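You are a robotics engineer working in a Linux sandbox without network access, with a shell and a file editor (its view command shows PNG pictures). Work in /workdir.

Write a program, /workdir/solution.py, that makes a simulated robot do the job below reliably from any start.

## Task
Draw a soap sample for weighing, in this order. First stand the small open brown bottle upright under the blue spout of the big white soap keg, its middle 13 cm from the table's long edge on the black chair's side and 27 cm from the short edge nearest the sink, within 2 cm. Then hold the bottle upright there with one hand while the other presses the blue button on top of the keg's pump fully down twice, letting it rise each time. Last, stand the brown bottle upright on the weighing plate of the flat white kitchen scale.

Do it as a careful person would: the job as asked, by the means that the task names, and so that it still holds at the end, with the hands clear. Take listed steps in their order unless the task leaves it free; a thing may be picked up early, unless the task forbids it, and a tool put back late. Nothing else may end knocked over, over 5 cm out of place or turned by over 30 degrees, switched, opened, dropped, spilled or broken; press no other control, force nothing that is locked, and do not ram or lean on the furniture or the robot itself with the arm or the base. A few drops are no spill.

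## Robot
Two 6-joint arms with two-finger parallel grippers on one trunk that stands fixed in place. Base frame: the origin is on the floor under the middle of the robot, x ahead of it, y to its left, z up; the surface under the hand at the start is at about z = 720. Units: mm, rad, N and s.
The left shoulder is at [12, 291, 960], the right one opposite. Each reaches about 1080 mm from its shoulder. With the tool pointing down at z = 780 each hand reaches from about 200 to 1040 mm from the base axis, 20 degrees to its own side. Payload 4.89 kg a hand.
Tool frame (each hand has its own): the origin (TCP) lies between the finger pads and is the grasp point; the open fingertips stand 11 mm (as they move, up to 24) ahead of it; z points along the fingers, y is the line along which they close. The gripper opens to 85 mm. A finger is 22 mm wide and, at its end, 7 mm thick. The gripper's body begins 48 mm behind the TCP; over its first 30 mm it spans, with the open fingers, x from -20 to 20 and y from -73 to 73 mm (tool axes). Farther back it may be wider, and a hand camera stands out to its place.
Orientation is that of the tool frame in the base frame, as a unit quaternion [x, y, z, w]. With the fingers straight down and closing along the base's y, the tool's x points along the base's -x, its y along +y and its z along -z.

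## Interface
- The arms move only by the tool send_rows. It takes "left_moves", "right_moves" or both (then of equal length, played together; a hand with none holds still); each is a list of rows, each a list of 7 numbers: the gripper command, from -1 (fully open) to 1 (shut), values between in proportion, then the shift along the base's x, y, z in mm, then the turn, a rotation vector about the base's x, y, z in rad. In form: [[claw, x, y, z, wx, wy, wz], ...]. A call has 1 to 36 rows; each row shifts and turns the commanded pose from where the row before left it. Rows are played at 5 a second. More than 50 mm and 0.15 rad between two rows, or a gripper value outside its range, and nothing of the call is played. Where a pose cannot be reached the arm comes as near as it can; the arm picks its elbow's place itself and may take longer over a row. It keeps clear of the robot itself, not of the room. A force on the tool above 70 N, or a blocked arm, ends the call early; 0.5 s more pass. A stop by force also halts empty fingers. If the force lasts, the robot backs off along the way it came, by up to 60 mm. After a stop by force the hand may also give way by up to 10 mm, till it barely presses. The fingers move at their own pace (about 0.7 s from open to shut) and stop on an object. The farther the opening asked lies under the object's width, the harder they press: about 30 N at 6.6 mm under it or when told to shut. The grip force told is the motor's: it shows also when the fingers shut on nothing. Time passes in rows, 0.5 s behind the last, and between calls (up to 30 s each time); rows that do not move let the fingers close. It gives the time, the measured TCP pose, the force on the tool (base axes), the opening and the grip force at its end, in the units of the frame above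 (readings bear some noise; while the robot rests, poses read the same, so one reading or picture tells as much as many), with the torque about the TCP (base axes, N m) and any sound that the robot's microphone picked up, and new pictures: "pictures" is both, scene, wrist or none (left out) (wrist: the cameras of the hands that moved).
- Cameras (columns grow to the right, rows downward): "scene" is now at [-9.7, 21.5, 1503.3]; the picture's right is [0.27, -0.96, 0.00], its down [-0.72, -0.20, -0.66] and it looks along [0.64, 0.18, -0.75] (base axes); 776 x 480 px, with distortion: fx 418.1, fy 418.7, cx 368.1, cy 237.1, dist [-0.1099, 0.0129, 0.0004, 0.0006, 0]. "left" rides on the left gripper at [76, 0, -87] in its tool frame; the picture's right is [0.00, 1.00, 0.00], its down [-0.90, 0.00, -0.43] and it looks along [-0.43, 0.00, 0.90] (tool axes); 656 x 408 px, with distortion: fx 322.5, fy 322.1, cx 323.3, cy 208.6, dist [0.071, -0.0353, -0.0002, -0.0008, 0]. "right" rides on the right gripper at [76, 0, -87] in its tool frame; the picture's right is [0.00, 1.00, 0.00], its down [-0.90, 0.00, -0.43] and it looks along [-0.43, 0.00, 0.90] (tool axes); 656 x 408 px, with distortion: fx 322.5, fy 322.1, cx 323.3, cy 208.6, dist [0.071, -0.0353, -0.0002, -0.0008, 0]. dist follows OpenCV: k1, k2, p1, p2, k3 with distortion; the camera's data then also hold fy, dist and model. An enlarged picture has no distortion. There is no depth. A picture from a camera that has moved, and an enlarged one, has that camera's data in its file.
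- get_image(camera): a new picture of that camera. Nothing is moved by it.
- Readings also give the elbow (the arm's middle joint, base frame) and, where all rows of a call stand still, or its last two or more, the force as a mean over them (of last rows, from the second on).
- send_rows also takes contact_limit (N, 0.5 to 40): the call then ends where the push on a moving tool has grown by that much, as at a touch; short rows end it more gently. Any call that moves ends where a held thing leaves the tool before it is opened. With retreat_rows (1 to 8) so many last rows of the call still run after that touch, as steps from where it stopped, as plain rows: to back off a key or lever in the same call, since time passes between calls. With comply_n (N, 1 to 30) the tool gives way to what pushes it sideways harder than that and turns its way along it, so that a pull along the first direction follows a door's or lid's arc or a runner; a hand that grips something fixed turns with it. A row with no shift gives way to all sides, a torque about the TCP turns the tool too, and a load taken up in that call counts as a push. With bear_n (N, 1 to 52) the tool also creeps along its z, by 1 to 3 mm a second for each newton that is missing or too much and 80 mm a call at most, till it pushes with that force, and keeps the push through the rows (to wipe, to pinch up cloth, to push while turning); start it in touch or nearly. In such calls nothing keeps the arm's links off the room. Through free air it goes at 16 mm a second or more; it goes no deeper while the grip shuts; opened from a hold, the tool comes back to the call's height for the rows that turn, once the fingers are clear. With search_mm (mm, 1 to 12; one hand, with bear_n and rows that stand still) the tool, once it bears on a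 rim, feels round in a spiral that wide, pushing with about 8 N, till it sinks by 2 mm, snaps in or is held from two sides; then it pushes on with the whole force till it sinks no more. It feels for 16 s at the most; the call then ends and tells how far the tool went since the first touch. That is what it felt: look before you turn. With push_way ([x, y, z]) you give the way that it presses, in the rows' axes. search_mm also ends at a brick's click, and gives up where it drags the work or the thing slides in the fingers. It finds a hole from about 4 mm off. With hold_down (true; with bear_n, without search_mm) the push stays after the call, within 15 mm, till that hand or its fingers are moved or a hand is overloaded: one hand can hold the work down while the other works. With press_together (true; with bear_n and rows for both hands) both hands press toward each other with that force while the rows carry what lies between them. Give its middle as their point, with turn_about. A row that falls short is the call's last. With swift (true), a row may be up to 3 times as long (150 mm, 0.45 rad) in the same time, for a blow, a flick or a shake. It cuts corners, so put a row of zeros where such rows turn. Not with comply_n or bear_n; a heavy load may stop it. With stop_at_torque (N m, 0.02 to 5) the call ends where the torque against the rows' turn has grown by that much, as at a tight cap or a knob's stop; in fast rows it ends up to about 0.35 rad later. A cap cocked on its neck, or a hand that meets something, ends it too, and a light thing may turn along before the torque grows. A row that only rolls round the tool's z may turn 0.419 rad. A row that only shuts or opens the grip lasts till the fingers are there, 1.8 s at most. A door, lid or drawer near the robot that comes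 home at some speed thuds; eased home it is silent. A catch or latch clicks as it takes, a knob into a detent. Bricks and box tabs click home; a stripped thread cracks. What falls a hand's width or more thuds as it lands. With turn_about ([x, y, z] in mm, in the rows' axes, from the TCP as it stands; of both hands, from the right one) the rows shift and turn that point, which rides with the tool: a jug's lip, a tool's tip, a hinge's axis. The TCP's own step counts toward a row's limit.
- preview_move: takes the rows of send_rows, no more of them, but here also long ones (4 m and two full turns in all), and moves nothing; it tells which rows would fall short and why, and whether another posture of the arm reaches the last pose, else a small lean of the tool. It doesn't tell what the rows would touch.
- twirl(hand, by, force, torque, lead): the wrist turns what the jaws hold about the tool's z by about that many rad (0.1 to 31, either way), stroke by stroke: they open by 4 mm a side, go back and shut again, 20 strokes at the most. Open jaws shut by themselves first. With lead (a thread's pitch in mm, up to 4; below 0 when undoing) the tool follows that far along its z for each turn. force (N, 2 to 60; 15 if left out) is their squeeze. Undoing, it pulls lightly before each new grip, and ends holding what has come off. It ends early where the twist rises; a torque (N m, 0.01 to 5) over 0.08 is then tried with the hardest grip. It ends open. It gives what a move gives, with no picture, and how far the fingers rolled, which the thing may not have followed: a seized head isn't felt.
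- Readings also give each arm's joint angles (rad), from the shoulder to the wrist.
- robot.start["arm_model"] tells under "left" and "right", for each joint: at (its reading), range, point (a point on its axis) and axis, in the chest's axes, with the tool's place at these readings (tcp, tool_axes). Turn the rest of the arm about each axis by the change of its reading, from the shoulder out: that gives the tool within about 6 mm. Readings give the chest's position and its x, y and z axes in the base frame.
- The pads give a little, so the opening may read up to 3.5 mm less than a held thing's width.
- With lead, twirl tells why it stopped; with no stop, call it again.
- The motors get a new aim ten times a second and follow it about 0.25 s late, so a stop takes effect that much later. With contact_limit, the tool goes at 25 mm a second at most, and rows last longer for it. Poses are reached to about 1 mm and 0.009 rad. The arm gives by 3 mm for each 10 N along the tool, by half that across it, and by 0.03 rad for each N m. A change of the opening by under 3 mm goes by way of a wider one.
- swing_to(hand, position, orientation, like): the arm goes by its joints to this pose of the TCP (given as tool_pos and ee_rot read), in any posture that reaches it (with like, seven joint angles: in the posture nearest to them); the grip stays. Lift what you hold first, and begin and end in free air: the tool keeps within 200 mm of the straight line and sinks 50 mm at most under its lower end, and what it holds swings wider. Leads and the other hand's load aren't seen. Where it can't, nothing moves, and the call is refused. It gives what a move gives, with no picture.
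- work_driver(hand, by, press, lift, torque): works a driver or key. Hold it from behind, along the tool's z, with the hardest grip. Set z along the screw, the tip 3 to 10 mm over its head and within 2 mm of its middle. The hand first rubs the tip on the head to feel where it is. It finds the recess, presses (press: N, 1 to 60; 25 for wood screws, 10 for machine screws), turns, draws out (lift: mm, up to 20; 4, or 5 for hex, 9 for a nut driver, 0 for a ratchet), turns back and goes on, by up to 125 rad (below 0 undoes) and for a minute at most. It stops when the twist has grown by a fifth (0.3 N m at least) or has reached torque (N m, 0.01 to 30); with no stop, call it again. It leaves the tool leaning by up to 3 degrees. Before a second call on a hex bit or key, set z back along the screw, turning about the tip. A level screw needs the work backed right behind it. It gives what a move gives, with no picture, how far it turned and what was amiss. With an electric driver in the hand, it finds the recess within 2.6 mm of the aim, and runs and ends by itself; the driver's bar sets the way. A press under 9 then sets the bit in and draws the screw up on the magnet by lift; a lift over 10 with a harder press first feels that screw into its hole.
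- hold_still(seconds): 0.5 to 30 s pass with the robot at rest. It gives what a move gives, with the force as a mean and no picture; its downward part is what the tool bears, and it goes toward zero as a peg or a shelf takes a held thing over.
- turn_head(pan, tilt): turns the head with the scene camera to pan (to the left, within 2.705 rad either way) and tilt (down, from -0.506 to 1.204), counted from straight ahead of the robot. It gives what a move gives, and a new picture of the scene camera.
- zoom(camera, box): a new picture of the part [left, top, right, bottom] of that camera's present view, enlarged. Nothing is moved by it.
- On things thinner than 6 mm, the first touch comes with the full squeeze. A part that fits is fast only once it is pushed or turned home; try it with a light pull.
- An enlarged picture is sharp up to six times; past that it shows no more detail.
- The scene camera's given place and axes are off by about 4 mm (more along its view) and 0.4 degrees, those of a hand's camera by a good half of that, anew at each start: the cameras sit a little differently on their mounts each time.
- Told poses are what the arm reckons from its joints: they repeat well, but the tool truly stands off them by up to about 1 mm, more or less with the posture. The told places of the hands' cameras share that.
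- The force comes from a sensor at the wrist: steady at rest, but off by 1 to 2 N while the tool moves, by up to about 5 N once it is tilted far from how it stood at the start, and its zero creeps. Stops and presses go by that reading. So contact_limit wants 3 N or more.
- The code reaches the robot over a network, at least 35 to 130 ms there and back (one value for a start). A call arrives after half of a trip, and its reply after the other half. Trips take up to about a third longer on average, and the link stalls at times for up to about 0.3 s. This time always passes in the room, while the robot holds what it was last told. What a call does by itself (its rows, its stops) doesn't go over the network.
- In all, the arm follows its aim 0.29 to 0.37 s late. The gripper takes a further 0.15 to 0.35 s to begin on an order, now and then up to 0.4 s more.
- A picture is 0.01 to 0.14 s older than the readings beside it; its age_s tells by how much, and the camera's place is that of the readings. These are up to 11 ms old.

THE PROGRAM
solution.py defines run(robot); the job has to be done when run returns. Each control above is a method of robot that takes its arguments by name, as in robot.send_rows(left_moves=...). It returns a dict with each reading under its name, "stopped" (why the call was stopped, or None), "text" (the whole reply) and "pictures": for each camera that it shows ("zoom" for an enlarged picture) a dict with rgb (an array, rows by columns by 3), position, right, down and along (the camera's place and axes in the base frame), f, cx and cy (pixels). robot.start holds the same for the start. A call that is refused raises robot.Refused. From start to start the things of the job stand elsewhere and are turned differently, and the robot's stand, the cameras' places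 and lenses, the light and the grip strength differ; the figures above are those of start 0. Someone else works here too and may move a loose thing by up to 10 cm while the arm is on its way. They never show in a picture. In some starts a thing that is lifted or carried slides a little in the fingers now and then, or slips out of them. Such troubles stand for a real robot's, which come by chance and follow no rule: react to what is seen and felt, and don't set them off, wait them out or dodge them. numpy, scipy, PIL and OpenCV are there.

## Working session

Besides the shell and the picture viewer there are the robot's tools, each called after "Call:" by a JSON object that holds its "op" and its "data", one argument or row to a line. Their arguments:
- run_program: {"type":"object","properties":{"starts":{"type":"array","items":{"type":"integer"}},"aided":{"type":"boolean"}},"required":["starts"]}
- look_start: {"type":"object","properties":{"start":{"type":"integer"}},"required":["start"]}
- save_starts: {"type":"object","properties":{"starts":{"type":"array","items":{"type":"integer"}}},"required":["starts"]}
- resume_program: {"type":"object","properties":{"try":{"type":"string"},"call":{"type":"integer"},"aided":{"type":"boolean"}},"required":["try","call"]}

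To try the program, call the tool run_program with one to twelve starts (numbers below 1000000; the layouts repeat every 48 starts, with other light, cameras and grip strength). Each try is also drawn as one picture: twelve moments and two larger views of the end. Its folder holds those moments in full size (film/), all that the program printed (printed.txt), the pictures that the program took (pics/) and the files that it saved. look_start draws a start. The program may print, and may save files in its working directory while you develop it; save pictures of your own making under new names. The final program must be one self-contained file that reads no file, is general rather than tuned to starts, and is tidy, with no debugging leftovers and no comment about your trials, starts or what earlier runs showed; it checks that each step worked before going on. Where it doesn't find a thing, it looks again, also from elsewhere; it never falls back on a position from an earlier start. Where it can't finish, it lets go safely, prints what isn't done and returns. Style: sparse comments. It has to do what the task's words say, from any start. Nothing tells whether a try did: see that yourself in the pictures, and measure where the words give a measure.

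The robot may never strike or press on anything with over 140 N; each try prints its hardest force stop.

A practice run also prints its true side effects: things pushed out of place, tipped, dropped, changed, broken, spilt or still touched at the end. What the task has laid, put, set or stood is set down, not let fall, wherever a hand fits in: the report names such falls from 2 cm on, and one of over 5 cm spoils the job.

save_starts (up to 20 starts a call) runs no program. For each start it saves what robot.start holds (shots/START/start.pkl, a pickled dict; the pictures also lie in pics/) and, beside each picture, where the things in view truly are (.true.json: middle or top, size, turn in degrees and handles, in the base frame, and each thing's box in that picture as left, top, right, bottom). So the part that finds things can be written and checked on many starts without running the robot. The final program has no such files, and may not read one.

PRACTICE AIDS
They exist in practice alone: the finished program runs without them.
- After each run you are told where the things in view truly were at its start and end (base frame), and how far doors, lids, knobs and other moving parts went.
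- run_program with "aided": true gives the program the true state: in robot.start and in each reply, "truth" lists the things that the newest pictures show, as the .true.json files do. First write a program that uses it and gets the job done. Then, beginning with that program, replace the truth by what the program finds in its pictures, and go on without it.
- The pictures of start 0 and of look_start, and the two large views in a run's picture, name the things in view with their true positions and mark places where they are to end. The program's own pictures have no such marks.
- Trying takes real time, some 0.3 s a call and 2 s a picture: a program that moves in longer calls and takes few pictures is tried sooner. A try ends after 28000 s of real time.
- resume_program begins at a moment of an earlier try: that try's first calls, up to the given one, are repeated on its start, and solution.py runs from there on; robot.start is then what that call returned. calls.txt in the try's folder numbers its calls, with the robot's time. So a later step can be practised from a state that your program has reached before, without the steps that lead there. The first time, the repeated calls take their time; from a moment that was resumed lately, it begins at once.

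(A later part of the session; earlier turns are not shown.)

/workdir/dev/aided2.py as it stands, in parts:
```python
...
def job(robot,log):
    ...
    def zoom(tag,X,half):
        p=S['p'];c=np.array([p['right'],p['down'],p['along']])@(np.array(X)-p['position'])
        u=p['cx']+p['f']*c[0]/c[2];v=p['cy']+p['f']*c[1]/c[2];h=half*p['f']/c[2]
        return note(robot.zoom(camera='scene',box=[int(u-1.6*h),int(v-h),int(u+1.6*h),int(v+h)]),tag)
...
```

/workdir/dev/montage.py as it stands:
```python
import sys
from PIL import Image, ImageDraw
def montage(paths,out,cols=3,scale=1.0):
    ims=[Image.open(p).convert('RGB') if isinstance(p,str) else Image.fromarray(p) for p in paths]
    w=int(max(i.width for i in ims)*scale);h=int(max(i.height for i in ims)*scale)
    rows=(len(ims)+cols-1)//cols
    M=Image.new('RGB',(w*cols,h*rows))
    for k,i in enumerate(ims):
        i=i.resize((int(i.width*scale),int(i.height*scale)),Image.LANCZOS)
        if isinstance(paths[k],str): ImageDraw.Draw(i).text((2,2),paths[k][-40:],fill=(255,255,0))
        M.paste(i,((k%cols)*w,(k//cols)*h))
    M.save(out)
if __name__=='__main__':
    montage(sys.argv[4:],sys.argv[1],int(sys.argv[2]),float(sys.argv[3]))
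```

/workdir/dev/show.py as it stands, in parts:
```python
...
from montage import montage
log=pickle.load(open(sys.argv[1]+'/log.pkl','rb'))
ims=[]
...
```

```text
truly, parts that move: soap pump slides from 0 (shut) to 40 (open) mm: -0 at the start, -0 to 40 on the way, -0 at the end; kitchen scale tare button slides from 0 (shut) to 2 (open) mm: -0 at the start, -0 to -0 on the way, -0 at the end
 
press 50.8 [867.1, -10.1, 767.8] [0.4, 0.7, 0.6] 39.6 34.2 | R 1040.7 27.8 | B [867.0, -12.0, 771.0] 0 40.0 
rise 54.1 [867.6, -10.2, 767.3] [0.1, 1.0, 0.6] 39.6 34.4 | R 1092.7 -0.6 | B [867.0, -12.0, 770.0] 0 -0.0 
touch 56.5 [867.6, -10.2, 767.3] [0.2, 0.9, 0.3] 39.6 34.7 | R 1081.0 -0.2 | B [867.0, -12.0, 770.0] 0 -0.0 stopped in row 9 (right hand): the force on the tool changed by as much as was asked; the commanded pose now l
press 60.0 [867.2, -10.2, 767.6] [0.1, 0.9, 0.5] 39.6 34.7 | R 1042.1 17.4 | B [867.0, -12.0, 770.0] 0 38.8 
press 61.3 [867.2, -10.2, 767.6] [0.1, 1.1, 0.4] 39.6 34.9 | R 1040.7 21.5 | B [867.0, -12.0, 770.0] 0 40.0 
press 62.6 [867.1, -10.2, 767.8] [0.3, 1.2, 0.1] 39.6 35.1 | R 1040.6 28.0 | B [867.0, -12.0, 771.0] 0 40.0 
rise 65.9 [867.6, -10.2, 767.3] [0.0, 0.8, 0.2] 39.6 34.7 | R 1093.1 -0.7 | B [867.0, -12.0, 770.0] 0 -0.0 
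away 67.9 [867.5, -10.3, 767.3] [-0.1, 1.1, 0.4] 39.6 35.3 | R 1199.5 0.1 | B [867.0, -12.0, 770.0] 0 -0.0 
carry2 69.2 [867.5, -10.1, 783.1] [-0.2, 1.0, -0.4] 39.6 34.7 | R 1199.3 0.1 | B [867.0, -12.0, 786.0] 0 -0.0 
carry2 70.7 [827.8, 15.5, 783.1] [0.7, 0.8, -0.5] 39.6 34.7 | R 1199.4 -0.2 | B [828.0, 13.0, 786.0] 0 -0.0 
carry2 72.2 [787.7, 40.6, 783.0] [0.5, 0.8, -0.2] 39.6 35.3 | R 1199.4 0.1 | B [788.0, 39.0, 786.0] 0 -0.0 
carry2 73.7 [748.1, 65.6, 783.1] [1.0, 1.1, -0.3] 39.1 34.8 | R 1199.3 -0.5 | B [748.0, 64.0, 786.0] 0 -0.0 
carry2 75.2 [707.8, 90.8, 783.6] [0.5, 1.1, 0.2] 39.1 34.3 | R 1199.4 -0.5 | B [708.0, 89.0, 786.0] 0 -0.0 
up 76.5 [708.0, 90.8, 800.8] [0.4, 1.2, -0.5] 39.1 35.3 | R 1199.4 -0.7 | B [708.0, 89.0, 803.0] 0 -0.0 
over 78.0 [695.7, 141.3, 800.9] [0.3, 1.1, -0.7] 39.1 34.0 | R 1199.4 -0.2 | B [696.0, 140.0, 803.0] 0 -0.0 
over 79.5 [683.2, 191.2, 800.2] [0.4, 0.7, -0.4] 39.1 34.3 | R 1199.3 -0.1 | B [683.0, 190.0, 803.0] 0 -0.0 
over 81.0 [670.6, 240.9, 801.2] [0.5, 1.1, -0.4] 39.1 34.6 | R 1199.3 -0.6 | B [671.0, 239.0, 804.0] 0 -0.0 
down2 84.5 [671.2, 240.8, 785.4] [0.7, 0.9, 0.5] 39.1 34.7 | R 1199.3 -0.3 | B [672.0, 239.0, 788.0] 0 -0.0 stopped in row 15 (left hand): the force on the tool changed by as much as was asked; the commanded pose now l
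open2 86.2 [671.2, 240.7, 785.4] [0.5, 1.3, 0.5] 72.5 0.1 | R 1199.3 -0.5 | B [672.0, 239.0, 788.0] 0 -0.0 
back2 87.9 [608.8, 276.1, 855.3] [0.8, 1.2, 0.0] 72.5 0.0 | R 1199.2 -0.6 | B [672.0, 239.0, 788.0] 0 -0.0 
end 89.8 [610.9, 276.8, 1055.9] [0.7, 1.2, 0.1] 72.5 0.0 | R 1199.1 -0.6 | B [672.0, 239.0, 788.0] 0 -0.0

start 15: the program ran to its end; ended at 87 s after 53 calls; force stops 0; side effects: none; picture: runs/006_start15/film.png
truly, at the start (base frame, mm): brown bottle middle [650.0, 55.0, 770.0], turned -93.0 degrees; filling spot top [920.0, 40.0, 720.0], turned -180.0 degrees; soap pump middle [920.0, -110.0, 1040.0], slid to -0.0 (shut 0.0, open 40.0); kitchen scale pan top [723.0, 290.0, 738.0], turned -90.0 degrees
truly, at the end (base frame, mm): brown bottle middle [723.0, 290.0, 788.0], turned -69.0 degrees; filling spot top [920.0, 40.0, 720.0], turned -180.0 degrees; soap pump middle [920.0, -110.0, 1040.0], slid to -0.0 (shut 0.0, open 40.0); kitchen scale pan top [723.0, 290.0, 738.0], turned -90.0 degrees; small bottle middle [692.0, 463.0, 772.0], turned 100.0 degrees; small bottle middle [612.0, 460.0, 772.0], turned 60.0 degrees; kitchen scale middle [705.0, 290.0, 729.0], turned -90.0 degrees; kitchen scale tare button middle [619.0, 235.0, 739.0], slid to -0.0 (shut 0.0, open 2.0); small bottle middle [612.0, 531.0, 772.0], turned -20.0 degrees; small bottle middle [688.0, 535.0, 772.0], turned 20.0 degrees; bottle cap middle [705.0, -150.0, 817.0], turned -180.0 degrees; bottle cap middle [630.0, -80.0, 817.0], turned -180.0 degrees; funnel middle [443.0, 450.0, 764.0], turned 180.0 degrees; bottle cap middle [630.0, -160.0, 817.0], turned -180.0 degrees; measuring jug middle [950.0, 390.0, 792.0], turned -100.0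 degrees; sponge middle [875.0, 210.0, 736.0]
truly, parts that move: soap pump slides from 0 (shut) to 40 (open) mm: -0 at the start, -0 to 40 on the way, -0 at the end; kitchen scale tare button slides from 0 (shut) to 2 (open) mm: -0 at the start, -0 to -0 on the way, -0 at the end
2.0, 767.7] [1.0, -1.1, -2.4] 39.1 25.7 | R 1040.6 26.0 | B [919.0, 41.0, 771.0] 0 40.0 
rise 51.2 [918.9, 41.9, 767.3] [0.9, -0.7, -2.1] 39.1 26.3 | R 1092.7 -1.3 | B [920.0, 41.0, 770.0] 0 -0.0 
touch 53.7 [918.9, 41.8, 767.3] [0.7, -0.9, -2.4] 39.1 26.4 | R 1081.2 -0.2 | B [920.0, 41.0, 770.0] 0 -0.0 stopped in row 9 (right hand): the force on the tool changed by as much as was asked; the commanded pose now l
press 57.1 [918.6, 41.9, 767.5] [1.0, -0.6, -2.5] 39.1 26.1 | R 1042.8 16.9 | B [920.0, 41.0, 770.0] 0 38.1 
press 58.4 [918.6, 41.8, 767.6] [1.2, -0.8, -2.3] 39.1 26.1 | R 1040.8 19.9 | B [920.0, 41.0, 770.0] 0 40.0 
press 59.7 [918.5, 41.9, 767.8] [1.5, -0.8, -2.5] 39.1 25.6 | R 1040.7 25.4 | B [920.0, 41.0, 771.0] 0 40.0 
rise 62.9 [918.9, 41.8, 767.3] [1.2, -0.7, -2.2] 39.1 25.6 | R 1092.2 -1.6 | B [920.0, 41.0, 770.0] 0 -0.0 
away 64.8 [919.0, 41.8, 767.3] [1.5, -1.2, -1.8] 39.1 25.6 | R 1200.4 -0.3 | B [920.0, 41.0, 770.0] 0 -0.0 
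carry2 66.2 [919.0, 41.6, 783.0] [1.3, -0.9, -3.0] 39.1 27.0 | R 1200.7 -0.3 | B [920.0, 41.0, 786.0] 0 -0.0 
carry2 67.6 [878.6, 66.6, 783.2] [1.5, -0.9, -3.3] 39.1 25.9 | R 1200.7 -0.5 | B [880.0, 66.0, 786.0] 0 -0.0 
carry2 69.1 [838.4, 91.6, 783.0] [1.4, -1.0, -3.0] 39.1 26.0 | R 1200.7 -0.2 | B [840.0, 91.0, 786.0] 0 -0.0 
carry2 70.6 [798.9, 115.8, 782.5] [1.6, -1.1, -3.4] 39.1 25.2 | R 1200.6 -0.6 | B [800.0, 115.0, 786.0] 0 -0.0 
carry2 72.0 [757.9, 142.2, 783.6] [1.4, -1.0, -3.6] 39.1 25.7 | R 1200.7 -0.4 | B [759.0, 141.0, 787.0] 0 -0.0 
up 73.3 [758.3, 142.0, 801.2] [0.8, -0.4, -3.7] 39.1 26.1 | R 1200.7 -0.6 | B [760.0, 141.0, 804.0] 0 -0.0 
over 74.8 [745.7, 191.4, 801.2] [1.3, -1.3, -3.7] 39.1 26.1 | R 1200.8 -0.3 | B [747.0, 191.0, 804.0] 0 -0.0 
over 76.2 [733.3, 241.1, 800.9] [1.0, -1.2, -3.1] 39.1 26.0 | R 1200.8 0.1 | B [735.0, 241.0, 804.0] 0 -0.0 
over 77.7 [720.7, 291.3, 801.8] [1.1, -0.8, -3.3] 39.1 25.7 | R 1200.8 -0.4 | B [722.0, 291.0, 805.0] 0 -0.0 
down2 81.4 [721.4, 291.1, 784.9] [1.5, -0.4, -2.1] 39.1 25.8 | R 1200.7 -0.6 | B [723.0, 290.0, 788.0] 0 -0.0 stopped in row 15 (left hand): the force on the tool changed by as much as was asked; the commanded pose now l
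open2 82.8 [721.4, 291.1, 784.9] [1.1, -0.3, -2.3] 72.5 0.0 | R 1200.7 -0.5 | B [723.0, 290.0, 788.0] 0 -0.0 
back2 84.7 [659.9, 326.8, 855.6] [0.8, -1.1, -2.8] 72.5 0.1 | R 1200.7 -0.3 | B [723.0, 290.0, 788.0] 0 -0.0 
end 86.6 [660.1, 326.8, 1055.7] [1.8, -0.6, -2.7] 72.5 0.0 | R 1200.6 -0.5 | B [723.0, 290.0, 788.0] 0 -0.0

start 16: the program ran to its end; ended at 103 s after 63 calls; force stops 0; side effects: none; picture: runs/006_start16/film.png
truly, at the start (base frame, mm): brown bottle middle [480.0, 108.0, 770.0], turned -144.0 degrees; filling spot top [870.0, -10.0, 720.0], turned 180.0 degrees; soap pump middle [870.0, -160.0, 1040.0], slid to -0.0 (shut 0.0, open 40.0); kitchen scale pan top [673.0, 240.0, 738.0], turned -90.0 degrees
truly, at the end (base frame, mm): brown bottle middle [672.0, 240.0, 788.0], turned -104.0 degrees; filling spot top [870.0, -10.0, 720.0], turned 180.0 degrees; soap pump middle [870.0, -160.0, 1040.0], slid to -0.0 (shut 0.0, open 40.0); kitchen scale pan top [673.0, 240.0, 738.0], turned -90.0 degrees; small bottle middle [642.0, 413.0, 772.0], turned 100.0 degrees; small bottle middle [563.0, 410.0, 772.0], turned 60.0 degrees; kitchen scale middle [655.0, 240.0, 729.0], turned -90.0 degrees; kitchen scale tare button middle [569.0, 185.0, 739.0], slid to -0.0 (shut 0.0, open 2.0); small bottle middle [562.0, 481.0, 772.0], turned -20.0 degrees; small bottle middle [638.0, 485.0, 772.0], turned 20.0 degrees; bottle cap middle [655.0, -200.0, 817.0], turned 180.0 degrees; funnel middle [393.0, 400.0, 764.0], turned 180.0 degrees; bottle cap middle [580.0, -130.0, 817.0], turned 180.0 degrees; bottle cap middle [580.0, -210.0, 817.0], turned 180.0 degrees; measuring jug middle [900.0, 340.0, 792.0], turned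 -100.0 degrees; sponge middle [825.0, 160.0, 736.0]
truly, parts that move: soap pump slides from 0 (shut) to 40 (open) mm: -0 at the start, -0 to 40 on the way, -0 at the end; kitchen scale tare button slides from 0 (shut) to 2 (open) mm: -0 at the start, -0 to -0 on the way, -0 at the end
3] [-2.6, -0.4, -1.2] 38.6 39.5 | R 1040.5 28.6 | B [868.0, -12.0, 771.0] 0 40.0 
rise 66.8 [868.4, -10.0, 767.8] [-2.1, -0.3, -1.0] 38.6 39.8 | R 1092.9 0.0 | B [869.0, -12.0, 770.0] 0 -0.0 
touch 69.0 [868.3, -10.0, 767.8] [-2.0, 0.1, -1.4] 38.6 39.4 | R 1081.2 0.9 | B [869.0, -12.0, 770.0] 0 -0.0 stopped in row 8 (right hand): the force on the tool changed by as much as was asked; the commanded pose now l
press 72.5 [868.1, -9.9, 768.1] [-2.1, -0.3, -1.7] 38.6 39.8 | R 1041.5 17.9 | B [869.0, -12.0, 770.0] 0 39.3 
press 73.9 [868.0, -9.9, 768.2] [-2.3, -0.2, -1.4] 38.6 39.6 | R 1040.6 22.9 | B [869.0, -12.0, 770.0] 0 40.0 
press 75.2 [867.8, -9.7, 768.3] [-2.2, -0.3, -1.8] 38.6 40.2 | R 1040.6 28.6 | B [869.0, -12.0, 771.0] 0 40.0 
rise 78.5 [868.4, -9.8, 767.7] [-2.1, -0.2, -2.1] 38.6 40.1 | R 1092.6 0.0 | B [869.0, -12.0, 770.0] 0 -0.0 
away 80.5 [868.3, -9.8, 767.7] [-1.6, -0.5, -1.1] 38.6 39.8 | R 1200.4 1.0 | B [869.0, -12.0, 770.0] 0 -0.0 
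carry2 81.9 [868.4, -9.9, 783.0] [-2.1, 0.0, -2.8] 38.6 40.0 | R 1200.4 0.5 | B [869.0, -12.0, 785.0] 0 -0.0 
carry2 83.5 [827.9, 15.1, 782.9] [-2.1, -0.1, -2.6] 38.6 39.0 | R 1200.5 0.6 | B [829.0, 13.0, 785.0] 0 -0.0 
carry2 85.0 [787.9, 41.3, 783.0] [-1.4, -0.6, -2.3] 38.6 39.6 | R 1200.5 0.5 | B [789.0, 39.0, 785.0] 0 -0.0 
carry2 86.5 [747.9, 65.0, 783.3] [-2.1, -0.7, -2.1] 38.2 39.8 | R 1200.5 0.9 | B [749.0, 63.0, 786.0] 0 -0.0 
carry2 88.1 [708.5, 91.6, 783.1] [-1.5, -0.6, -1.4] 38.2 39.0 | R 1200.5 1.0 | B [709.0, 90.0, 786.0] 0 -0.0 
up 89.6 [708.5, 91.4, 800.9] [-2.0, -0.3, -2.0] 38.2 40.1 | R 1200.4 1.3 | B [710.0, 90.0, 803.0] 0 -0.0 
over 91.2 [696.6, 141.7, 800.7] [-2.4, -0.3, -1.8] 38.2 40.6 | R 1200.5 0.7 | B [698.0, 140.0, 803.0] 0 -0.0 
over 92.7 [683.4, 191.4, 801.5] [-1.6, -0.1, -2.3] 38.2 40.2 | R 1200.5 0.1 | B [685.0, 189.0, 804.0] 0 -0.0 
over 94.2 [671.0, 240.2, 801.0] [-2.2, 0.0, -2.4] 38.2 39.3 | R 1200.5 0.3 | B [672.0, 239.0, 804.0] 0 -0.0 
down2 97.6 [670.9, 241.8, 785.5] [-1.9, -0.1, -0.9] 38.2 40.0 | R 1200.5 0.0 | B [672.0, 240.0, 788.0] 0 -0.0 stopped in row 14 (left hand): the force on the tool changed by as much as was asked; the commanded pose now l
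open2 99.3 [670.9, 241.8, 785.5] [-2.1, -0.1, -1.1] 72.9 0.0 | R 1200.5 -0.1 | B [672.0, 240.0, 788.0] 0 -0.0 
back2 101.1 [610.1, 276.5, 855.6] [-1.8, -0.1, -2.1] 72.9 0.0 | R 1200.5 0.6 | B [672.0, 240.0, 788.0] 0 -0.0 
end 103.0 [609.5, 276.6, 1056.2] [-2.2, 0.0, -1.4] 72.9 0.2 | R 1200.4 0.4 | B [672.0, 240.0, 788.0] 0 -0.0

start 19: the program ran to its end; ended at 94 s after 55 calls; force stops 0; side effects: none; picture: runs/006_start19/film.png
truly, at the start (base frame, mm): brown bottle middle [517.0, 37.0, 770.0], turned -56.0 degrees; filling spot top [920.0, -10.0, 720.0], turned 180.0 degrees; soap pump middle [920.0, -160.0, 1040.0], slid to -0.0 (shut 0.0, open 40.0); kitchen scale pan top [723.0, 240.0, 738.0], turned -90.0 degrees
truly, at the end (base frame, mm): brown bottle middle [722.0, 240.0, 788.0], turned -31.0 degrees; filling spot top [920.0, -10.0, 720.0], turned 180.0 degrees; soap pump middle [920.0, -160.0, 1040.0], slid to -0.0 (shut 0.0, open 40.0); kitchen scale pan top [723.0, 240.0, 738.0], turned -90.0 degrees; small bottle middle [692.0, 413.0, 772.0], turned 100.0 degrees; small bottle middle [613.0, 410.0, 772.0], turned 60.0 degrees; kitchen scale middle [705.0, 240.0, 729.0], turned -90.0 degrees; kitchen scale tare button middle [619.0, 185.0, 739.0], slid to -0.0 (shut 0.0, open 2.0); small bottle middle [612.0, 481.0, 772.0], turned -20.0 degrees; small bottle middle [688.0, 485.0, 772.0], turned 20.0 degrees; bottle cap middle [705.0, -200.0, 817.0], turned 180.0 degrees; bottle cap middle [630.0, -130.0, 817.0], turned 180.0 degrees; funnel middle [443.0, 400.0, 764.0], turned 180.0 degrees; bottle cap middle [630.0, -210.0, 817.0], turned 180.0 degrees; measuring jug middle [950.0, 340.0, 792.0], turned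 -100.0 degrees; sponge middle [875.0, 160.0, 736.0]
truly, parts that move: soap pump slides from 0 (shut) to 40 (open) mm: -0 at the start, -0 to 40 on the way, -0 at the end; kitchen scale tare button slides from 0 (shut) to 2 (open) mm: -0 at the start, -0 to -0 on the way, -0 at the end
0 
press 54.2 [917.9, -8.8, 767.4] [-0.4, -0.7, 2.1] 39.5 25.4 | R 1040.5 25.7 | B [919.0, -10.0, 771.0] 0 40.0 
rise 57.5 [918.2, -8.8, 766.7] [-0.3, -0.5, 2.2] 39.5 25.7 | R 1092.7 -0.7 | B [919.0, -10.0, 770.0] 0 -0.0 
touch 60.0 [918.2, -8.8, 766.7] [-0.2, -0.5, 2.1] 39.5 27.1 | R 1081.0 0.1 | B [919.0, -10.0, 770.0] 0 -0.0 stopped in row 9 (right hand): the force on the tool changed by as much as was asked; the commanded pose now l
press 63.5 [917.9, -8.7, 766.9] [0.2, -0.5, 2.3] 39.5 25.5 | R 1042.2 17.4 | B [919.0, -10.0, 770.0] 0 38.2 
press 64.8 [917.8, -8.7, 767.1] [0.2, -0.7, 2.2] 39.5 25.5 | R 1040.6 21.5 | B [919.0, -10.0, 770.0] 0 40.0 
press 66.2 [917.7, -8.7, 767.2] [-0.1, -0.4, 2.0] 39.5 26.4 | R 1040.5 26.1 | B [919.0, -10.0, 771.0] 0 40.0 
rise 69.6 [918.2, -8.8, 766.6] [0.0, -0.5, 2.0] 39.5 25.9 | R 1092.7 -0.3 | B [919.0, -10.0, 770.0] 0 -0.0 
away 71.5 [918.2, -8.8, 766.6] [-0.2, -0.9, 2.6] 39.5 25.8 | R 1200.9 0.3 | B [919.0, -10.0, 770.0] 0 -0.0 
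carry2 73.0 [918.3, -8.9, 783.1] [0.1, -0.5, 0.3] 39.5 25.4 | R 1200.1 0.1 | B [919.0, -10.0, 787.0] 0 -0.0 
carry2 74.5 [878.0, 16.3, 783.1] [0.2, -1.0, 0.6] 39.5 26.0 | R 1200.1 0.0 | B [879.0, 16.0, 787.0] 0 -0.0 
carry2 76.0 [838.5, 41.1, 783.3] [0.9, -0.4, 0.8] 39.5 25.6 | R 1200.0 0.2 | B [840.0, 40.0, 787.0] 0 -0.0 
carry2 77.6 [798.6, 66.7, 783.4] [-0.9, -0.9, 1.0] 39.5 25.7 | R 1200.0 0.1 | B [800.0, 66.0, 787.0] 0 -0.0 
carry2 79.1 [758.4, 90.7, 783.0] [0.1, -0.4, 0.8] 39.5 25.5 | R 1199.9 0.2 | B [759.0, 90.0, 786.0] 0 -0.0 
up 80.7 [758.4, 90.7, 800.7] [0.2, -0.9, -0.1] 39.5 25.8 | R 1200.0 0.4 | B [760.0, 90.0, 804.0] 0 -0.0 
over 82.2 [745.2, 140.8, 800.8] [-0.3, -0.6, 0.5] 39.5 25.4 | R 1200.0 0.5 | B [746.0, 140.0, 804.0] 0 -0.0 
over 83.7 [733.9, 190.5, 800.7] [-0.1, -0.9, 0.4] 39.5 25.4 | R 1200.0 0.4 | B [735.0, 190.0, 804.0] 0 -0.0 
over 85.2 [721.0, 241.2, 801.2] [-0.1, -0.3, 0.9] 39.5 26.0 | R 1200.0 0.5 | B [722.0, 241.0, 804.0] 0 -0.0 
down2 88.9 [721.0, 241.0, 784.8] [0.1, 0.0, 1.9] 39.5 25.5 | R 1200.0 0.3 | B [722.0, 240.0, 788.0] 0 -0.0 stopped in row 14 (left hand): the force on the tool changed by as much as was asked; the commanded pose now l
open2 90.4 [721.0, 241.0, 784.8] [0.3, -0.4, 1.2] 72.8 0.1 | R 1200.0 0.2 | B [722.0, 240.0, 788.0] 0 -0.0 
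back2 92.3 [659.3, 276.7, 855.3] [0.1, 0.1, 0.6] 72.8 0.1 | R 1200.0 0.2 | B [722.0, 240.0, 788.0] 0 -0.0 
end 94.2 [659.9, 276.6, 1055.8] [-0.5, -0.6, 0.3] 72.8 0.1 | R 1200.0 0.3 | B [722.0, 240.0, 788.0] 0 -0.0
```

```bash
cd /workdir; du -sh runs; df -h . | tail -1; grep -B1 -A3 SLID runs/006*/printed.txt | cut -c1-200 | head -30; for d in runs/006_*; do echo $d $(grep -E "^(start|head|survey|high|pre|in) " $d/printed.txt | sed -E 's/.*B (\[[^]]*\]).*/\1/' | uniq | tr '\n' ' '); done
```

```text
1006M	runs
/dev/vda        252G  2.4G   79G   3% /
runs/006_start16/printed.txt-carry 21.7 [698.4, 50.5, 783.2] [-1.9, 0.0, -0.8] 38.2 40.2 | R 1199.8 0.6 | B [692.0, 56.0, 770.0] 1 -0.0 
runs/006_start16/printed.txt:SLID carry [ -7.8   7.1 -16.1] 1 38.2 None
runs/006_start16/printed.txt-rdown 22.9 [698.4, 50.6, 783.2] [-1.6, -0.2, -0.3] 38.2 39.6 | R 1199.8 0.2 | B [692.0, 56.0, 770.0] 1 -0.0 stopped in row 3 (left hand): the force on the tool changed by 
runs/006_start16/printed.txt-ropen 24.6 [698.4, 50.6, 783.3] [-1.8, -0.4, -1.7] 72.5 0.2 | R 1199.8 0.3 | B [691.0, 56.0, 770.0] 0 -0.0 
runs/006_start16/printed.txt-rback 26.4 [646.7, 108.6, 860.5] [-2.2, -0.3, -2.6] 72.5 0.1 | R 1199.8 0.9 | B [691.0, 56.0, 770.0] 0 -0.0 
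runs/006_start0 [783.0, 10.0, 770.0]
runs/006_start1 [655.0, -45.0, 770.0]
runs/006_start12 [495.0, -30.0, 770.0]
runs/006_start13 [554.0, 93.0, 770.0]
runs/006_start15 [650.0, 55.0, 770.0]
runs/006_start16 [480.0, 108.0, 770.0]
runs/006_start19 [517.0, 37.0, 770.0]
runs/006_start4 [667.0, 11.0, 770.0]
runs/006_start5 [568.0, 8.0, 770.0]
runs/006_start7 [777.0, -28.0, 770.0]
runs/006_start8 [596.0, 124.0, 770.0]
runs/006_start9 [822.0, -11.0, 770.0]
```

```bash
cd /workdir; cat > dev/part1.py <<'E'
"""Draw a soap sample: stand the bottle under the spout, pump twice, stand it on the scale."""
from collections import namedtuple

import cv2
import numpy as np
from scipy import ndimage, sparse
from scipy.sparse.csgraph import dijkstra
from scipy.spatial.transform import Rotation

# Lengths are in mm; heights count from the table top.
TABLE_Z = 720.0
UP = np.array([0.0, 0.0, 1.0])
AREA = np.array([[150.0, -500.0], [1150.0, 750.0]])
SPOT_FROM_EDGES, SPOT_TOLERANCE = np.array([130.0, 270.0]), 20.0

BOTTLE_RADIUS, BOTTLE_HEIGHT = 20.0, 100.0
BOTTLE_BODY = [(18.0, 0.0), (20.0, 6.0), (20.0, 67.0), (13.0, 80.0), (9.0, 84.0)]
BOTTLE_NECK = [(9.0, 82.0), (9.0, BOTTLE_HEIGHT)]
KEG_RADIUS, KEG_SHOULDER = 90.0, 215.0
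BUTTON_RADIUS, BUTTON_MIDDLE, BUTTON_TOP, PUMP_STROKE = 25.0, 324.0, 335.0, 40.0
SPOUT_RADIUS, SPOUT_REACH, SPOUT_ARM, SPOUT_TIP = 5.2, 150.0, 260.0, 140.0
SCALE_HALF, SCALE_HEIGHT, PLATE_OFFSET = np.array([110.0, 85.0]), 18.0, 18.0

Keg = namedtuple("Keg", "button tip")


def unit(v):
    return v / np.linalg.norm(v, axis=-1, keepdims=True)


def level(angle):
    return np.stack([np.cos(angle), np.sin(angle), np.zeros_like(angle)], axis=-1)


def heading(v):
    return np.arctan2(v[..., 1], v[..., 0])


def at_height(point, height):
    return np.array([point[0], point[1], TABLE_Z + height])


def apart(a, b):
    return np.linalg.norm((a - b)[..., :2], axis=-1)


def span(half, step):
    return np.arange(-round(half / step), round(half / step) + 1) * step


def sheet(origin, first, a, second, b):
    return origin + a[:, None, None] * first + b[None, :, None] * second


def table_grid(step, height=0.0):
    xs, ys = (np.arange(lo, hi + 1, step) for lo, hi in AREA.T)
    return sheet((TABLE_Z + height) * UP, level(0.0), xs, level(np.pi / 2), ys)


class Scale(namedtuple("Scale", "middle angle")):
    """The scale's top face; its angle points from the display to the plate."""

    @property
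    def plate(self):
        return self.middle + PLATE_OFFSET * level(self.angle)

    def outside(self, points):
        """Level distance from the outline, negative within it."""
        axes = level(self.angle + np.array([0.0, np.pi / 2]))
        over = np.abs((points - self.middle) @ axes.T) - SCALE_HALF
        return np.linalg.norm(np.maximum(over, 0), axis=-1) + np.minimum(over.max(axis=-1), 0)


class View:
    """A white-balanced picture that can be sampled at points of the base frame."""

    def __init__(self, picture, open_fingers=False):
        self.position = np.asarray(picture["position"], float)
        self.axes = np.array([picture[k] for k in ("right", "down", "along")], float)
        self.focal = np.array([picture["f"], picture.get("fy", picture["f"])])
        self.centre = np.array([picture["cx"], picture["cy"]])
        self.dist = np.asarray(picture.get("dist", np.zeros(5)), float)
        rgb = cv2.GaussianBlur(np.asarray(picture["rgb"], np.float32), (0, 0), 0.7)
        grey = rgb.mean(axis=2)
        low, high = np.percentile(grey, [70, 95])
        rgb /= np.maximum(np.median(rgb[(grey >= low) & (grey <= high)], axis=0), 1)
        if open_fingers:
            rows, cols = np.indices(grey.shape)
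            x, y = (cols - self.centre[0]) / self.focal[0], (rows - self.centre[1]) / self.focal[1]
            rgb[(y > 0.11) & (np.abs(x) > 0.23) & (y > 0.62 * np.abs(x) - 0.22)] = np.nan
        self.rgb = rgb
        self.value = rgb.max(axis=2)
        self.blue = (rgb[..., 2] - rgb[..., 0]) / (self.value + 0.1)

    def project(self, points):
        local = (points - self.position) @ self.axes.T
        depth = np.maximum(local[..., 2], 1.0)
        x, y = local[..., 0] / depth, local[..., 1] / depth
        k1, k2, p1, p2, k3 = self.dist
        r2 = np.minimum(x * x + y * y, 2.5)
        gain = 1 + r2 * (k1 + r2 * (k2 + r2 * k3)) + 2 * (p1 * y + p2 * x)
        return np.stack([x * gain + p2 * r2, y * gain + p1 * r2], axis=-1) * self.focal + self.centre

    def sample(self, image, points):
        """The image at these points, NaN where they are not seen."""
        pixels = self.project(points)
        return ndimage.map_coordinates(image, [pixels[..., 1], pixels[..., 0]], order=1, cval=np.nan)

    def sideways(self, points):
        return level(heading(points - self.position) + np.pi / 2)


def triangulate(sightings):
    """The point nearest to the lines of sight (view, point on the line)."""
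    normal, moment = np.zeros((3, 3)), np.zeros(3)
    for view, point in sightings:
        sight = point - view.position
        across = (np.eye(3) - np.outer(unit(sight), unit(sight))) / (400.0 ** 2 + sight @ sight)
        normal += across
        moment += across @ view.position
    return np.linalg.solve(normal, moment)


def peak(scores):
    return np.unravel_index(np.argmax(scores), scores.shape)


def find_buttons(view):
    """Round blue patches of the button's size, as points at the button's height."""
    grid = table_grid(2.0, BUTTON_MIDDLE)
    blue = ndimage.binary_fill_holes(view.sample(view.blue, grid) > 0.3)
    labels, count = ndimage.label(ndimage.binary_opening(blue, iterations=2))
    found = []
    for label in range(1, count + 1):
        patch = grid[labels == label]
        middle = patch.mean(axis=0)
        width = np.ptp(patch @ view.sideways(middle))
        if abs(width - 2 * BUTTON_RADIUS) < 10 and apart(patch, middle).max() < 2.2 * BUTTON_RADIUS:
            found.append(middle)
    return found


def find_keg(view):
    """A blue button with a blue spout that reaches out below it and bends down."""
    ways = level(np.radians(np.arange(0.0, 360.0, 1.5)))[:, None]
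    out = np.r_[np.linspace(45, SPOUT_REACH - 25, 8), np.full(8, SPOUT_REACH)][:, None]
    height = np.r_[np.full(8, SPOUT_ARM), np.linspace(SPOUT_TIP + 10, SPOUT_ARM - 25, 8)][:, None]
    best, best_score = None, 0.7
    for button in find_buttons(view):
        pixel = np.linalg.norm(button - view.position) / view.focal[0]
        off_blue = pixel * ndimage.distance_transform_edt(~(view.blue > 0.3))
        tubes = at_height(button, 0) + out * ways + height * UP
        scores = np.nan_to_num(np.exp(-(view.sample(off_blue, tubes) / 8) ** 2)).mean(axis=1)
        way = unit(ways[scores > scores.max() - 0.02].mean(axis=(0, 1)))
        gap = at_height(button, SPOUT_ARM - 50) + np.linspace(105, 130, 4)[:, None] * way
        score = scores.max() - np.mean(view.sample(view.blue, gap) > 0.3) / 2
        if score > best_score:
            best, best_score = Keg(button, at_height(button + SPOUT_REACH * way, SPOUT_TIP)), score
    return best


def find_tip(view, guess):
    """A point on the line of sight to the middle of the spout's opening."""
    step = 0.25
    across, rise = span(30, step), span(45, step)
    side = view.sideways(guess)
    blue = np.nan_to_num(view.sample(view.blue, sheet(guess, UP, rise, side, across)))
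    if blue.max() < 0.3:
        return None
    labels, count = ndimage.label(blue > 0.55 * np.median(blue[blue >= 0.3]))
    slope = (view.position[2] - guess[2]) / apart(view.position, guess)
    rim = SPOUT_RADIUS * abs(slope)
    for label in range(1, count + 1):
        tube = labels == label
        end = np.flatnonzero(tube.any(axis=1))[0]
        rows = end + np.arange(round((rim + 3) / step), round((rim + 15) / step))
        if end == 0 or rows[-1] >= len(rise):
            continue
        if np.all(np.abs(tube[rows].sum(axis=1) * step - 2 * SPOUT_RADIUS) < 4):
            return guess + (rise[end] + rim) * UP + across[np.nonzero(tube[rows])[1]].mean() * side
    return None


def bottle_outline(view, foot, heights):
    """Points on the upright bottle's silhouette, with their outward normals."""
    ring = level(np.linspace(0, 2 * np.pi, 48, endpoint=False))
    hulls = []
    for profile in (BOTTLE_BODY, BOTTLE_NECK):
        solid = np.concatenate([foot + radius * ring + height * UP for radius, height in profile])
        pixels = view.project(solid).astype(np.float32)
        order = cv2.convexHull(pixels, returnPoints=False).ravel()
        hulls.append((solid[np.r_[order, order[0]]], pixels[order]))
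    points, normals = [], []
    for (loop, _), (_, other) in zip(hulls, hulls[::-1]):
        way = np.r_[0, np.cumsum(np.linalg.norm(np.diff(loop, axis=0), axis=1))]
        rim = np.stack([np.interp(np.arange(0, way[-1], 2.5), way, c) for c in loop.T], axis=1)
        normal = unit(np.cross(np.gradient(rim, axis=0), rim - view.position))
        normal *= np.sign(np.sum(normal * (rim - rim.mean(axis=0))))
        keep = np.array([cv2.pointPolygonTest(other, tuple(p), False) < 0 for p in view.project(rim)])
        keep &= (rim[:, 2] - foot[2] > heights[0] - 0.1) & (rim[:, 2] - foot[2] < heights[1] + 0.1)
        points.append(rim[keep])
        normals.append(normal[keep])
    return np.concatenate(points), np.concatenate(normals)


def fit_bottle(view, foot, ways=None, heights=(0.0, BOTTLE_HEIGHT), reach=18.0):
    """Shift the bottle along two ways to fit the picture; give its foot and the share of outline seen."""
    first, second = np.eye(3)[:2] if ways is None else ways
    pixel = np.linalg.norm(foot - view.position) / view.focal[0]
    for half, step, gap in ((reach, 2.0, 3.0), (4.0, 0.7, 1.5), (1.5, 0.25, 0.7)):
        points, normals = bottle_outline(view, foot, heights)
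        shifts = sheet(0.0, first, span(half, step), second, span(half, step))
        edge, offset = shifts[:, :, None] + points, max(gap, pixel) * normals
        inner, outer = (np.minimum(view.sample(view.value, edge + s * offset), 0.8) for s in (-1, 1))
        foot = foot + shifts[peak(np.nansum(outer - inner, axis=2))]
    points, normals = bottle_outline(view, foot, heights)
    inner, outer = (view.sample(view.value, points + s * max(2.0, 1.5 * pixel) * normals) for s in (-1, 1))
    return foot, np.mean((inner < 0.5) & (outer > 1.3 * inner + 0.03))


def find_bottle(view, height=0.0, near=None, within=140.0):
    """The foot of the brown bottle standing at this height, and how well it fits."""
    grid = table_grid(4.0, height)
    side = view.sideways(grid)
    dark = np.clip((0.6 - view.value) / 0.25, 0, 1)
    inside = [(0, 15), (0, 45), (0, 75), (0, 93), (-13, 25), (13, 25), (-13, 58), (13, 58)]
    beside = [(-28, 25), (28, 25), (-28, 58), (28, 58), (-22, 96), (22, 96)]
    scores = np.zeros(grid.shape[:2])
    for probes, sign in ((inside, 1), (beside, -1)):
        for out, up in probes:
            scores += sign / len(probes) * np.nan_to_num(view.sample(dark, grid + out * side + up * UP))
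    if near is not None:
        scores[apart(grid, near) > within] = 0
    best, best_fit = None, 0.65
    for _ in range(4):
        if scores.max() < 0.45:
            break
        guess = grid[peak(scores)]
        scores[apart(grid, guess) < 45] = 0
        foot, fit = fit_bottle(view, guess)
        body = sheet(foot, UP, np.linspace(15, 65, 11), view.sideways(foot), span(12, 3))
        red, green, blue = (np.median(np.nan_to_num(view.sample(view.rgb[..., c], body))) for c in range(3))
        if fit > best_fit and 1.1 * max(green, blue) < red < 0.5:
            best, best_fit = foot, fit
    return best, best_fit


def find_scale(view):
    """Match a light slab with a shaded rim, a display and a dark key."""
    step = 2.5
    grid = table_grid(step, SCALE_HEIGHT)
    plan = view.sample(view.rgb[..., 0], grid)
    seen = ~np.isnan(plan)
    plan = np.log(np.clip(np.nan_to_num(plan, nan=1.0), 0.2, None))
    detail = np.clip(plan - ndimage.gaussian_filter(plan, 14 / step), -0.08, 0.08) * seen
    window = sheet(0.0, level(0.0), span(150, step), level(np.pi / 2), span(150, step))

    def match(angle):
        along, left = window @ level(angle), window @ level(angle + np.pi / 2)
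        outside = Scale(np.zeros(3), angle).outside(window)
        key = np.hypot(along + 86, left + 55)
        display = np.maximum(np.abs(along + 86) - 13, np.abs(left) - 31)
        kernel = np.zeros(outside.shape, np.float32)
        for light, shade, weight in (((outside > -9) & (outside < -2), (outside > 1) & (outside < 8), 0.5),
                                     ((key > 13) & (key < 19), key < 8, 0.25),
                                     ((display > 2) & (display < 8), display < -1, 0.25)):
            kernel += weight * (light / light.sum() - shade / shade.sum())
        scores = cv2.filter2D(detail.astype(np.float32), -1, kernel, borderType=cv2.BORDER_CONSTANT)
        return scores.max() / 0.16, angle, peak(scores)

    _, angle, _ = max(match(a) for a in np.radians(np.arange(-180.0, 180.0, 6.0)))
    score, angle, cell = max(match(a) for a in angle + np.radians(span(4, 1.0)))
    return (Scale(grid[cell], angle), score) if score > 0.0 else None


def edge_distances(views, point):
    """How far the point lies from the table's far edge and from its right edge."""
    depths, angles = np.arange(50.0, 400.0, 2.0), np.radians(span(20, 1.0))
    steps = np.zeros((len(angles), 2, len(depths)))
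    for i, angle in enumerate(angles):
        far, right = level(angle), level(angle - np.pi / 2)
        for j, (out, along) in enumerate(((far, -right), (right, -far))):
            lines = sheet(at_height(point, 0), out, depths, along, np.arange(0.0, 450.0, 6.0))
            for view in views:
                inner, outer = (view.sample(view.value, lines + s * out) for s in (-3, 3))
                steps[i, j] += np.nansum(np.clip(inner - outer, -0.3, 0.3), axis=1)
    return depths[steps[np.argmax(steps.max(axis=2).sum(axis=1))].argmax(axis=1)]
E
cat > dev/test1.py <<'E'
import sys,pickle,glob,time
sys.path.insert(0,'dev')
from part1 import *
np.set_printoptions(precision=1,suppress=True,linewidth=200)
def load(d):
    log=pickle.load(open(d+'/log.pkl','rb'));P={}
    for r in log:
        for c,p in r.get('pictures',{}).items(): P.setdefault((r['tag'],c),(p,r))
    return P
def e(a,b): return None if a is None else a-b
if __name__=='__main__':
  for d in sorted(glob.glob('runs/006_*')):
    P=load(d);T=P['head','scene'][1]['T']
    btn=at_height(T['soap pump']['centre'],BUTTON_MIDDLE);tip=at_height(T['filling spot']['top'],SPOUT_TIP);pan=np.array(T['kitchen scale pan']['top']);b=at_height(T['brown bottle']['centre'],0)
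    V=lambda t,c,o=None:View(P[t,c][0],c in('left','right') if o is None else o)
    t0=time.time()
    h=V('head','scene');l=V('survey','left');r=V('survey','right');r2=V('survey','right',False);z=V('kegzoom','zoom')
    k=find_keg(h);k2=find_keg(r2)
    print(d[-7:],'keg',k and (k.button-btn)[:2],k and (k.tip-tip)[:2],k2 and (k2.button-btn)[:2],k2 and (k2.tip-tip)[:2],'tip',e(find_tip(z,tip),tip),e(find_tip(r2,tip),tip),e(find_tip(V('back','left'),tip),tip),'edges',edge_distances([l,r],tip))
    s='   '
    for v in (h,l,r,V('high','left'),V('pre','left')):
        f,q=find_bottle(v); s+=f' B {None if f is None else (f-b)[:2]} {q:.2f}'
    for v in (h,l):
        sc,q=find_scale(v); s+=f' S {(sc.plate-pan)[:2]} {np.degrees(sc.angle):.0f} {q:.2f}'
    print(s,round(time.time()-t0,1))
E
python3 dev/test1.py
```

```text
_start0 keg [3.7 3.7] [1.7 3.7] [ 4.3 -0. ] [-3.5 -0.3] tip [ 0.2  3.2 -3.7] [-1.2  2.2 -1.4] [-2.  -1.9 -6.7] edges [128. 268.]
    B [1.5 4.2] 1.00 B None 0.65 B [-1.7  3.3] 1.00 B [-4.6  0.8] 0.81 B [-4.1  0.6] 0.91 S [5.  5.3] 1 0.77 S [-0.  -2.2] 1 0.68 2.6
_start1 keg [24.9 -0.3] [22.9 -0.3] [ 0.5 -1.4] [-7.4 -1.6] tip [0.  3.1 6.8] [ 0.6 -1.  -5.7] [ 1.4  1.4 -4.4] edges [128. 268.]
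    B [10.8  3.7] 1.00 B [-0.5  3. ] 1.00 B [-1.2 -2. ] 1.00 B [1.8 2.3] 0.83 B [ 3.4 -0.5] 0.98 S [10.   7.5] 0 0.70 S [-0.   2.2] -1 0.84 2.5
start12 keg [15.2 -4.1] [ 9.3 -4.2] [ 5.4 -1. ] [-6.4 -1.5] tip [-0.  -2.   0.8] [ 0.5 -0.8 -1.7] [-0.5 -0.5 -7.4] edges [124. 270.]
    B [ 1.6 -0.9] 1.00 B [-3.2  0.4] 0.96 B None 0.65 B [-3.9  4.1] 0.79 B [-3.2  3. ] 0.80 S [2.5 0. ] 0 0.62 S [-2.5  0.3] 1 0.81 2.4
start13 keg [ 6.3 -0.9] [ 4.4 -0.9] [2.9 0.9] [-1.   0.9] tip [-0.  -0.1 -2.4] [-0.4  0.7 -2. ] [ 1.9  1.9 -4.2] edges [128. 266.]
    B [3.  1.7] 1.00 B [-0.5  2.5] 1.00 B None 0.65 B [1.  2.7] 0.84 B [2.6 0.3] 0.98 S [5.  2.5] 0 0.76 S [-0.   2.8] 1 0.83 2.6
start15 keg [1.8 2.6] [1.8 2.6] [ 6.9 -0.8] [-1. -1.] tip [-0.2  3.5 -5.1] [ 1.3 -2.3  4.3] [ 0.9  0.9 -7.7] edges [124. 268.]
    B [-1.4  4.8] 1.00 B [-1.8  6. ] 0.84 B [ 4.7 -1.5] 1.00 B [0.8 1.9] 0.81 B [ 1.4 -0.6] 0.94 S [0. 5.] 0 0.80 S [-0.   2.2] -1 0.82 2.5
start16 keg [-5.  -5.7] [-7.  -5.7] [ 2.9 -2. ] [-1. -2.] tip [ -0.1  -6.9 -10.7] [ 0.7 -1.3 -3.4] [-0.8 -0.8 -4.7] edges [130. 272.]
    B [-6.2 -5.3] 0.92 B [ 2.7 -2.2] 0.80 B None 0.65 B [-2.4  1.3] 0.81 B [-1.   0.5] 0.97 S [-5.  -4.7] 1 0.73 S [ 2.5 -5.3] -1 0.83 2.4
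start19 keg [ 3.2 -0.1] [-0.7 -0.1] [3.8 0.3] [-0.1  0.3] tip [-0.  -0.5 -4.9] [-0.3  0.5 -1.5] [-1.  -1.  -6.4] edges [120. 272.]
    B [0.3 1. ] 0.99 B None 0.65 B None 0.65 B [-4.4  2.6] 0.80 B [-2.9  1. ] 0.98 S [ 2.5 -0.3] -1 0.76 S [-5.  -2.2] 1 0.86 2.3
_start4 keg [10.2  6. ] [6.3 6. ] [10.1  0.2] [-1.7 -0.3] tip [ 0.5  7.9 -1.4] [ 0.2 -0.3  4.8] [ 1.1  1.1 -1.7] edges [134. 272.]
    B [2.3 7.9] 1.00 B [0.8 0.6] 1.00 B [1.7 0.3] 1.00 B [1.5 0.7] 0.89 B [1.2 0.3] 0.96 S [ 2.5 10.3] 1 0.73 S [2.5 2.5] 0 0.86 2.4
_start5 keg [-11.1   7.4] [-15.    7.4] [4.1 1.2] [-1.8  1.1] tip [  0.1   4.8 -14.4] [-0.7  1.2 -4.2] [-1.5 -1.5 -4.2] edges [130. 272.]
    B [-8.2  4.4] 1.00 B [ 0.7 -3. ] 1.00 B [-2.5 -3.1] 0.85 B [-2.8 -0.3] 0.85 B [-0.6 -2.7] 1.00 S [-7.5  2.2] -1 0.74 S [-0.  -2.2] 1 0.82 2.4
_start7 keg [-0.8 -9.4] [-2.7 -9.4] [ 4.7 -3.1] [ 145.4 -101.1] tip [-0.1 -9.5 -8.6] [ 2.4 -4.2 -2.2] [-0.8 -0.8 -4.9] edges [124. 274.]
    B [-3.7 -6.7] 1.00 B [-3.  -2.7] 1.00 B [ 3.2 -3.1] 1.00 B [-1.7  0.7] 0.78 B [-2.   1.1] 0.96 S [-2.5 -5. ] 0 0.74 S [-2.5 -2.2] 1 0.76 2.5
_start8 keg [17.9 -4.5] [10.  -4.7] [2.7 1.1] [-5.1  0.9] tip [ 0.2 -4.   1.5] [-1.2  2.1 -1.4] [-2.5 -2.5 -5.7] edges [128. 266.]
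    B [ 5.9 -3. ] 1.00 B [-1.1 -4.6] 1.00 B [-1.5  3.5] 1.00 B [-4.4  0.6] 0.80 B [-4.4  0.2] 0.98 S [ 5.  -2.5] 0 0.62 S [-0.  -5.3] -1 0.80 2.4
_start9 keg [ 5.9 -1.9] [ 2.  -1.9] [6.2 0.3] [-1.7  0.1] tip [-0.1 -1.4 -5.2] [ 0.4 -0.8  1.1] [ 0.2  0.2 -4.4] edges [130. 268.]
    B [-0.5 -0.6] 1.00 B [2.7 0.1] 0.69 B [ 1.8 -0.8] 1.00 B [ 3.5 -5.3] 0.89 B [ 2.5 -3.7] 1.00 S [0. 0.] 0 0.75 S [2.5 0.3] 1 0.83 2.4
```

```bash
cd /workdir; sed -i 's/SPOUT_TIP = 5.2, 150.0, 260.0, 140.0/SPOUT_TIP = 5.2, 150.0, 260.0, 135.0/; s/= 25.0, 324.0, 335.0, 40.0/= 25.0, 326.0, 335.0, 40.0/' dev/part1.py; cat > dev/test2.py <<'E'
from test1 import *
from montage import montage
ims=[]
def crop(v,foot,heights=(0,100),half=70):
    pts,_=bottle_outline(v,foot,heights);im=np.clip(np.nan_to_num(v.rgb,nan=0.0),0,1.2)**0.7*215
    c=v.project(foot+50*UP);h=half*v.focal[0]/np.linalg.norm(foot+50*UP-v.position);k=120/h
    M=np.array([[k,0,120-k*c[0]],[0,k,120-k*c[1]]]);im=cv2.warpAffine(im.astype(np.uint8),M,(240,240),flags=cv2.INTER_CUBIC)
    for u in v.project(pts): cv2.circle(im,tuple(np.round(M@[*u,1]).astype(int)),0,(0,255,0),1)
    return im
if __name__=='__main__':
  for d in sorted(glob.glob('runs/006_*'))+['runs/005_start0']:
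    log=pickle.load(open(d+'/log.pkl','rb'));P=load(d)
    V=lambda t,c,o=None:View(P[t,c][0],c in('left','right') if o is None else o)
    T=P['back','left'][1]['T'];tip=at_height(T['filling spot']['top'],SPOUT_TIP);b=at_height(T['brown bottle']['centre'],0)
    if d[-2:] in('t0','19','t9'): ims.append(crop(V('survey','left'),at_height(P['head','scene'][1]['T']['brown bottle']['centre'],0)))
    vs=[V('back','left'),V('stood','zoom'),V('stood','right')]
    tips=[(v,find_tip(v,tip)) for v in vs]
    fits=[fit_bottle(v,at_height(tip,0),(v.sideways(tip),UP),(62,100)) for v in vs]
    mouths=[(v,f+100*UP) for v,(f,q) in zip(vs,fits)]
    if d[-2:] in('t1','15','t5','t7'): ims+=[crop(v,f,(62,100)) for v,(f,q) in zip(vs,fits)]
    t=triangulate(tips[:2]);m=triangulate(mouths[:2])
    s=f'{d[-7:]} true {(b-tip)[:2]} est2 {m-t} est3 {triangulate(mouths)-triangulate(tips)} tiperr {t-tip} {triangulate(tips)-tip} q {[round(float(q),2) for f,q in fits]}\n    '
    for r in log:
        if r['tag'] in('shut','shut2','carry','carry2','up','over','under') and 'left' in r.get('pictures',{}):
            v=View(r['pictures']['left']);R=Rotation.from_quat(r['left_ee_rot']);f0=np.array(r['left_tool_pos'])+R.apply([0,0,3])-45*UP
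            fw=level(heading(R.apply([0,0,1.])))
            f,q=fit_bottle(v,f0,(fw,UP),(0,27));s+=f' {r["tag"][0]}({(f-f0)@fw:.0f},{(f-f0)[2]:.0f},{q:.1f})'
            if d[-2:] in('t1',) and r['tag'] in('shut','up') or '005' in d and r['tag'] in('shut','up','carry2','over','carry'): ims.append(crop(v,f,(0,27)))
    print(s)
  montage(ims,'dev/m1.png',8)
E
python3 dev/test2.py
```

```text
Traceback (most recent call last):
  File "/workdir/dev/test2.py", line 22, in <module>
    s=f'{d[-7:]} true {(b-tip)[:2]} est2 {m-t} est3 {triangulate(mouths)-triangulate(tips)} tiperr {t-tip} {triangulate(tips)-tip} q {[round(float(q),2) for f,q in fits]}\n    '
                                                                         ~~~~~~~~~~~^^^^^^
  File "/workdir/dev/part1.py", line 117, in triangulate
    sight = point - view.position
            ~~~~~~^~~~~~~~~~~~~~~
TypeError: unsupported operand type(s) for -: 'NoneType' and 'float'
```

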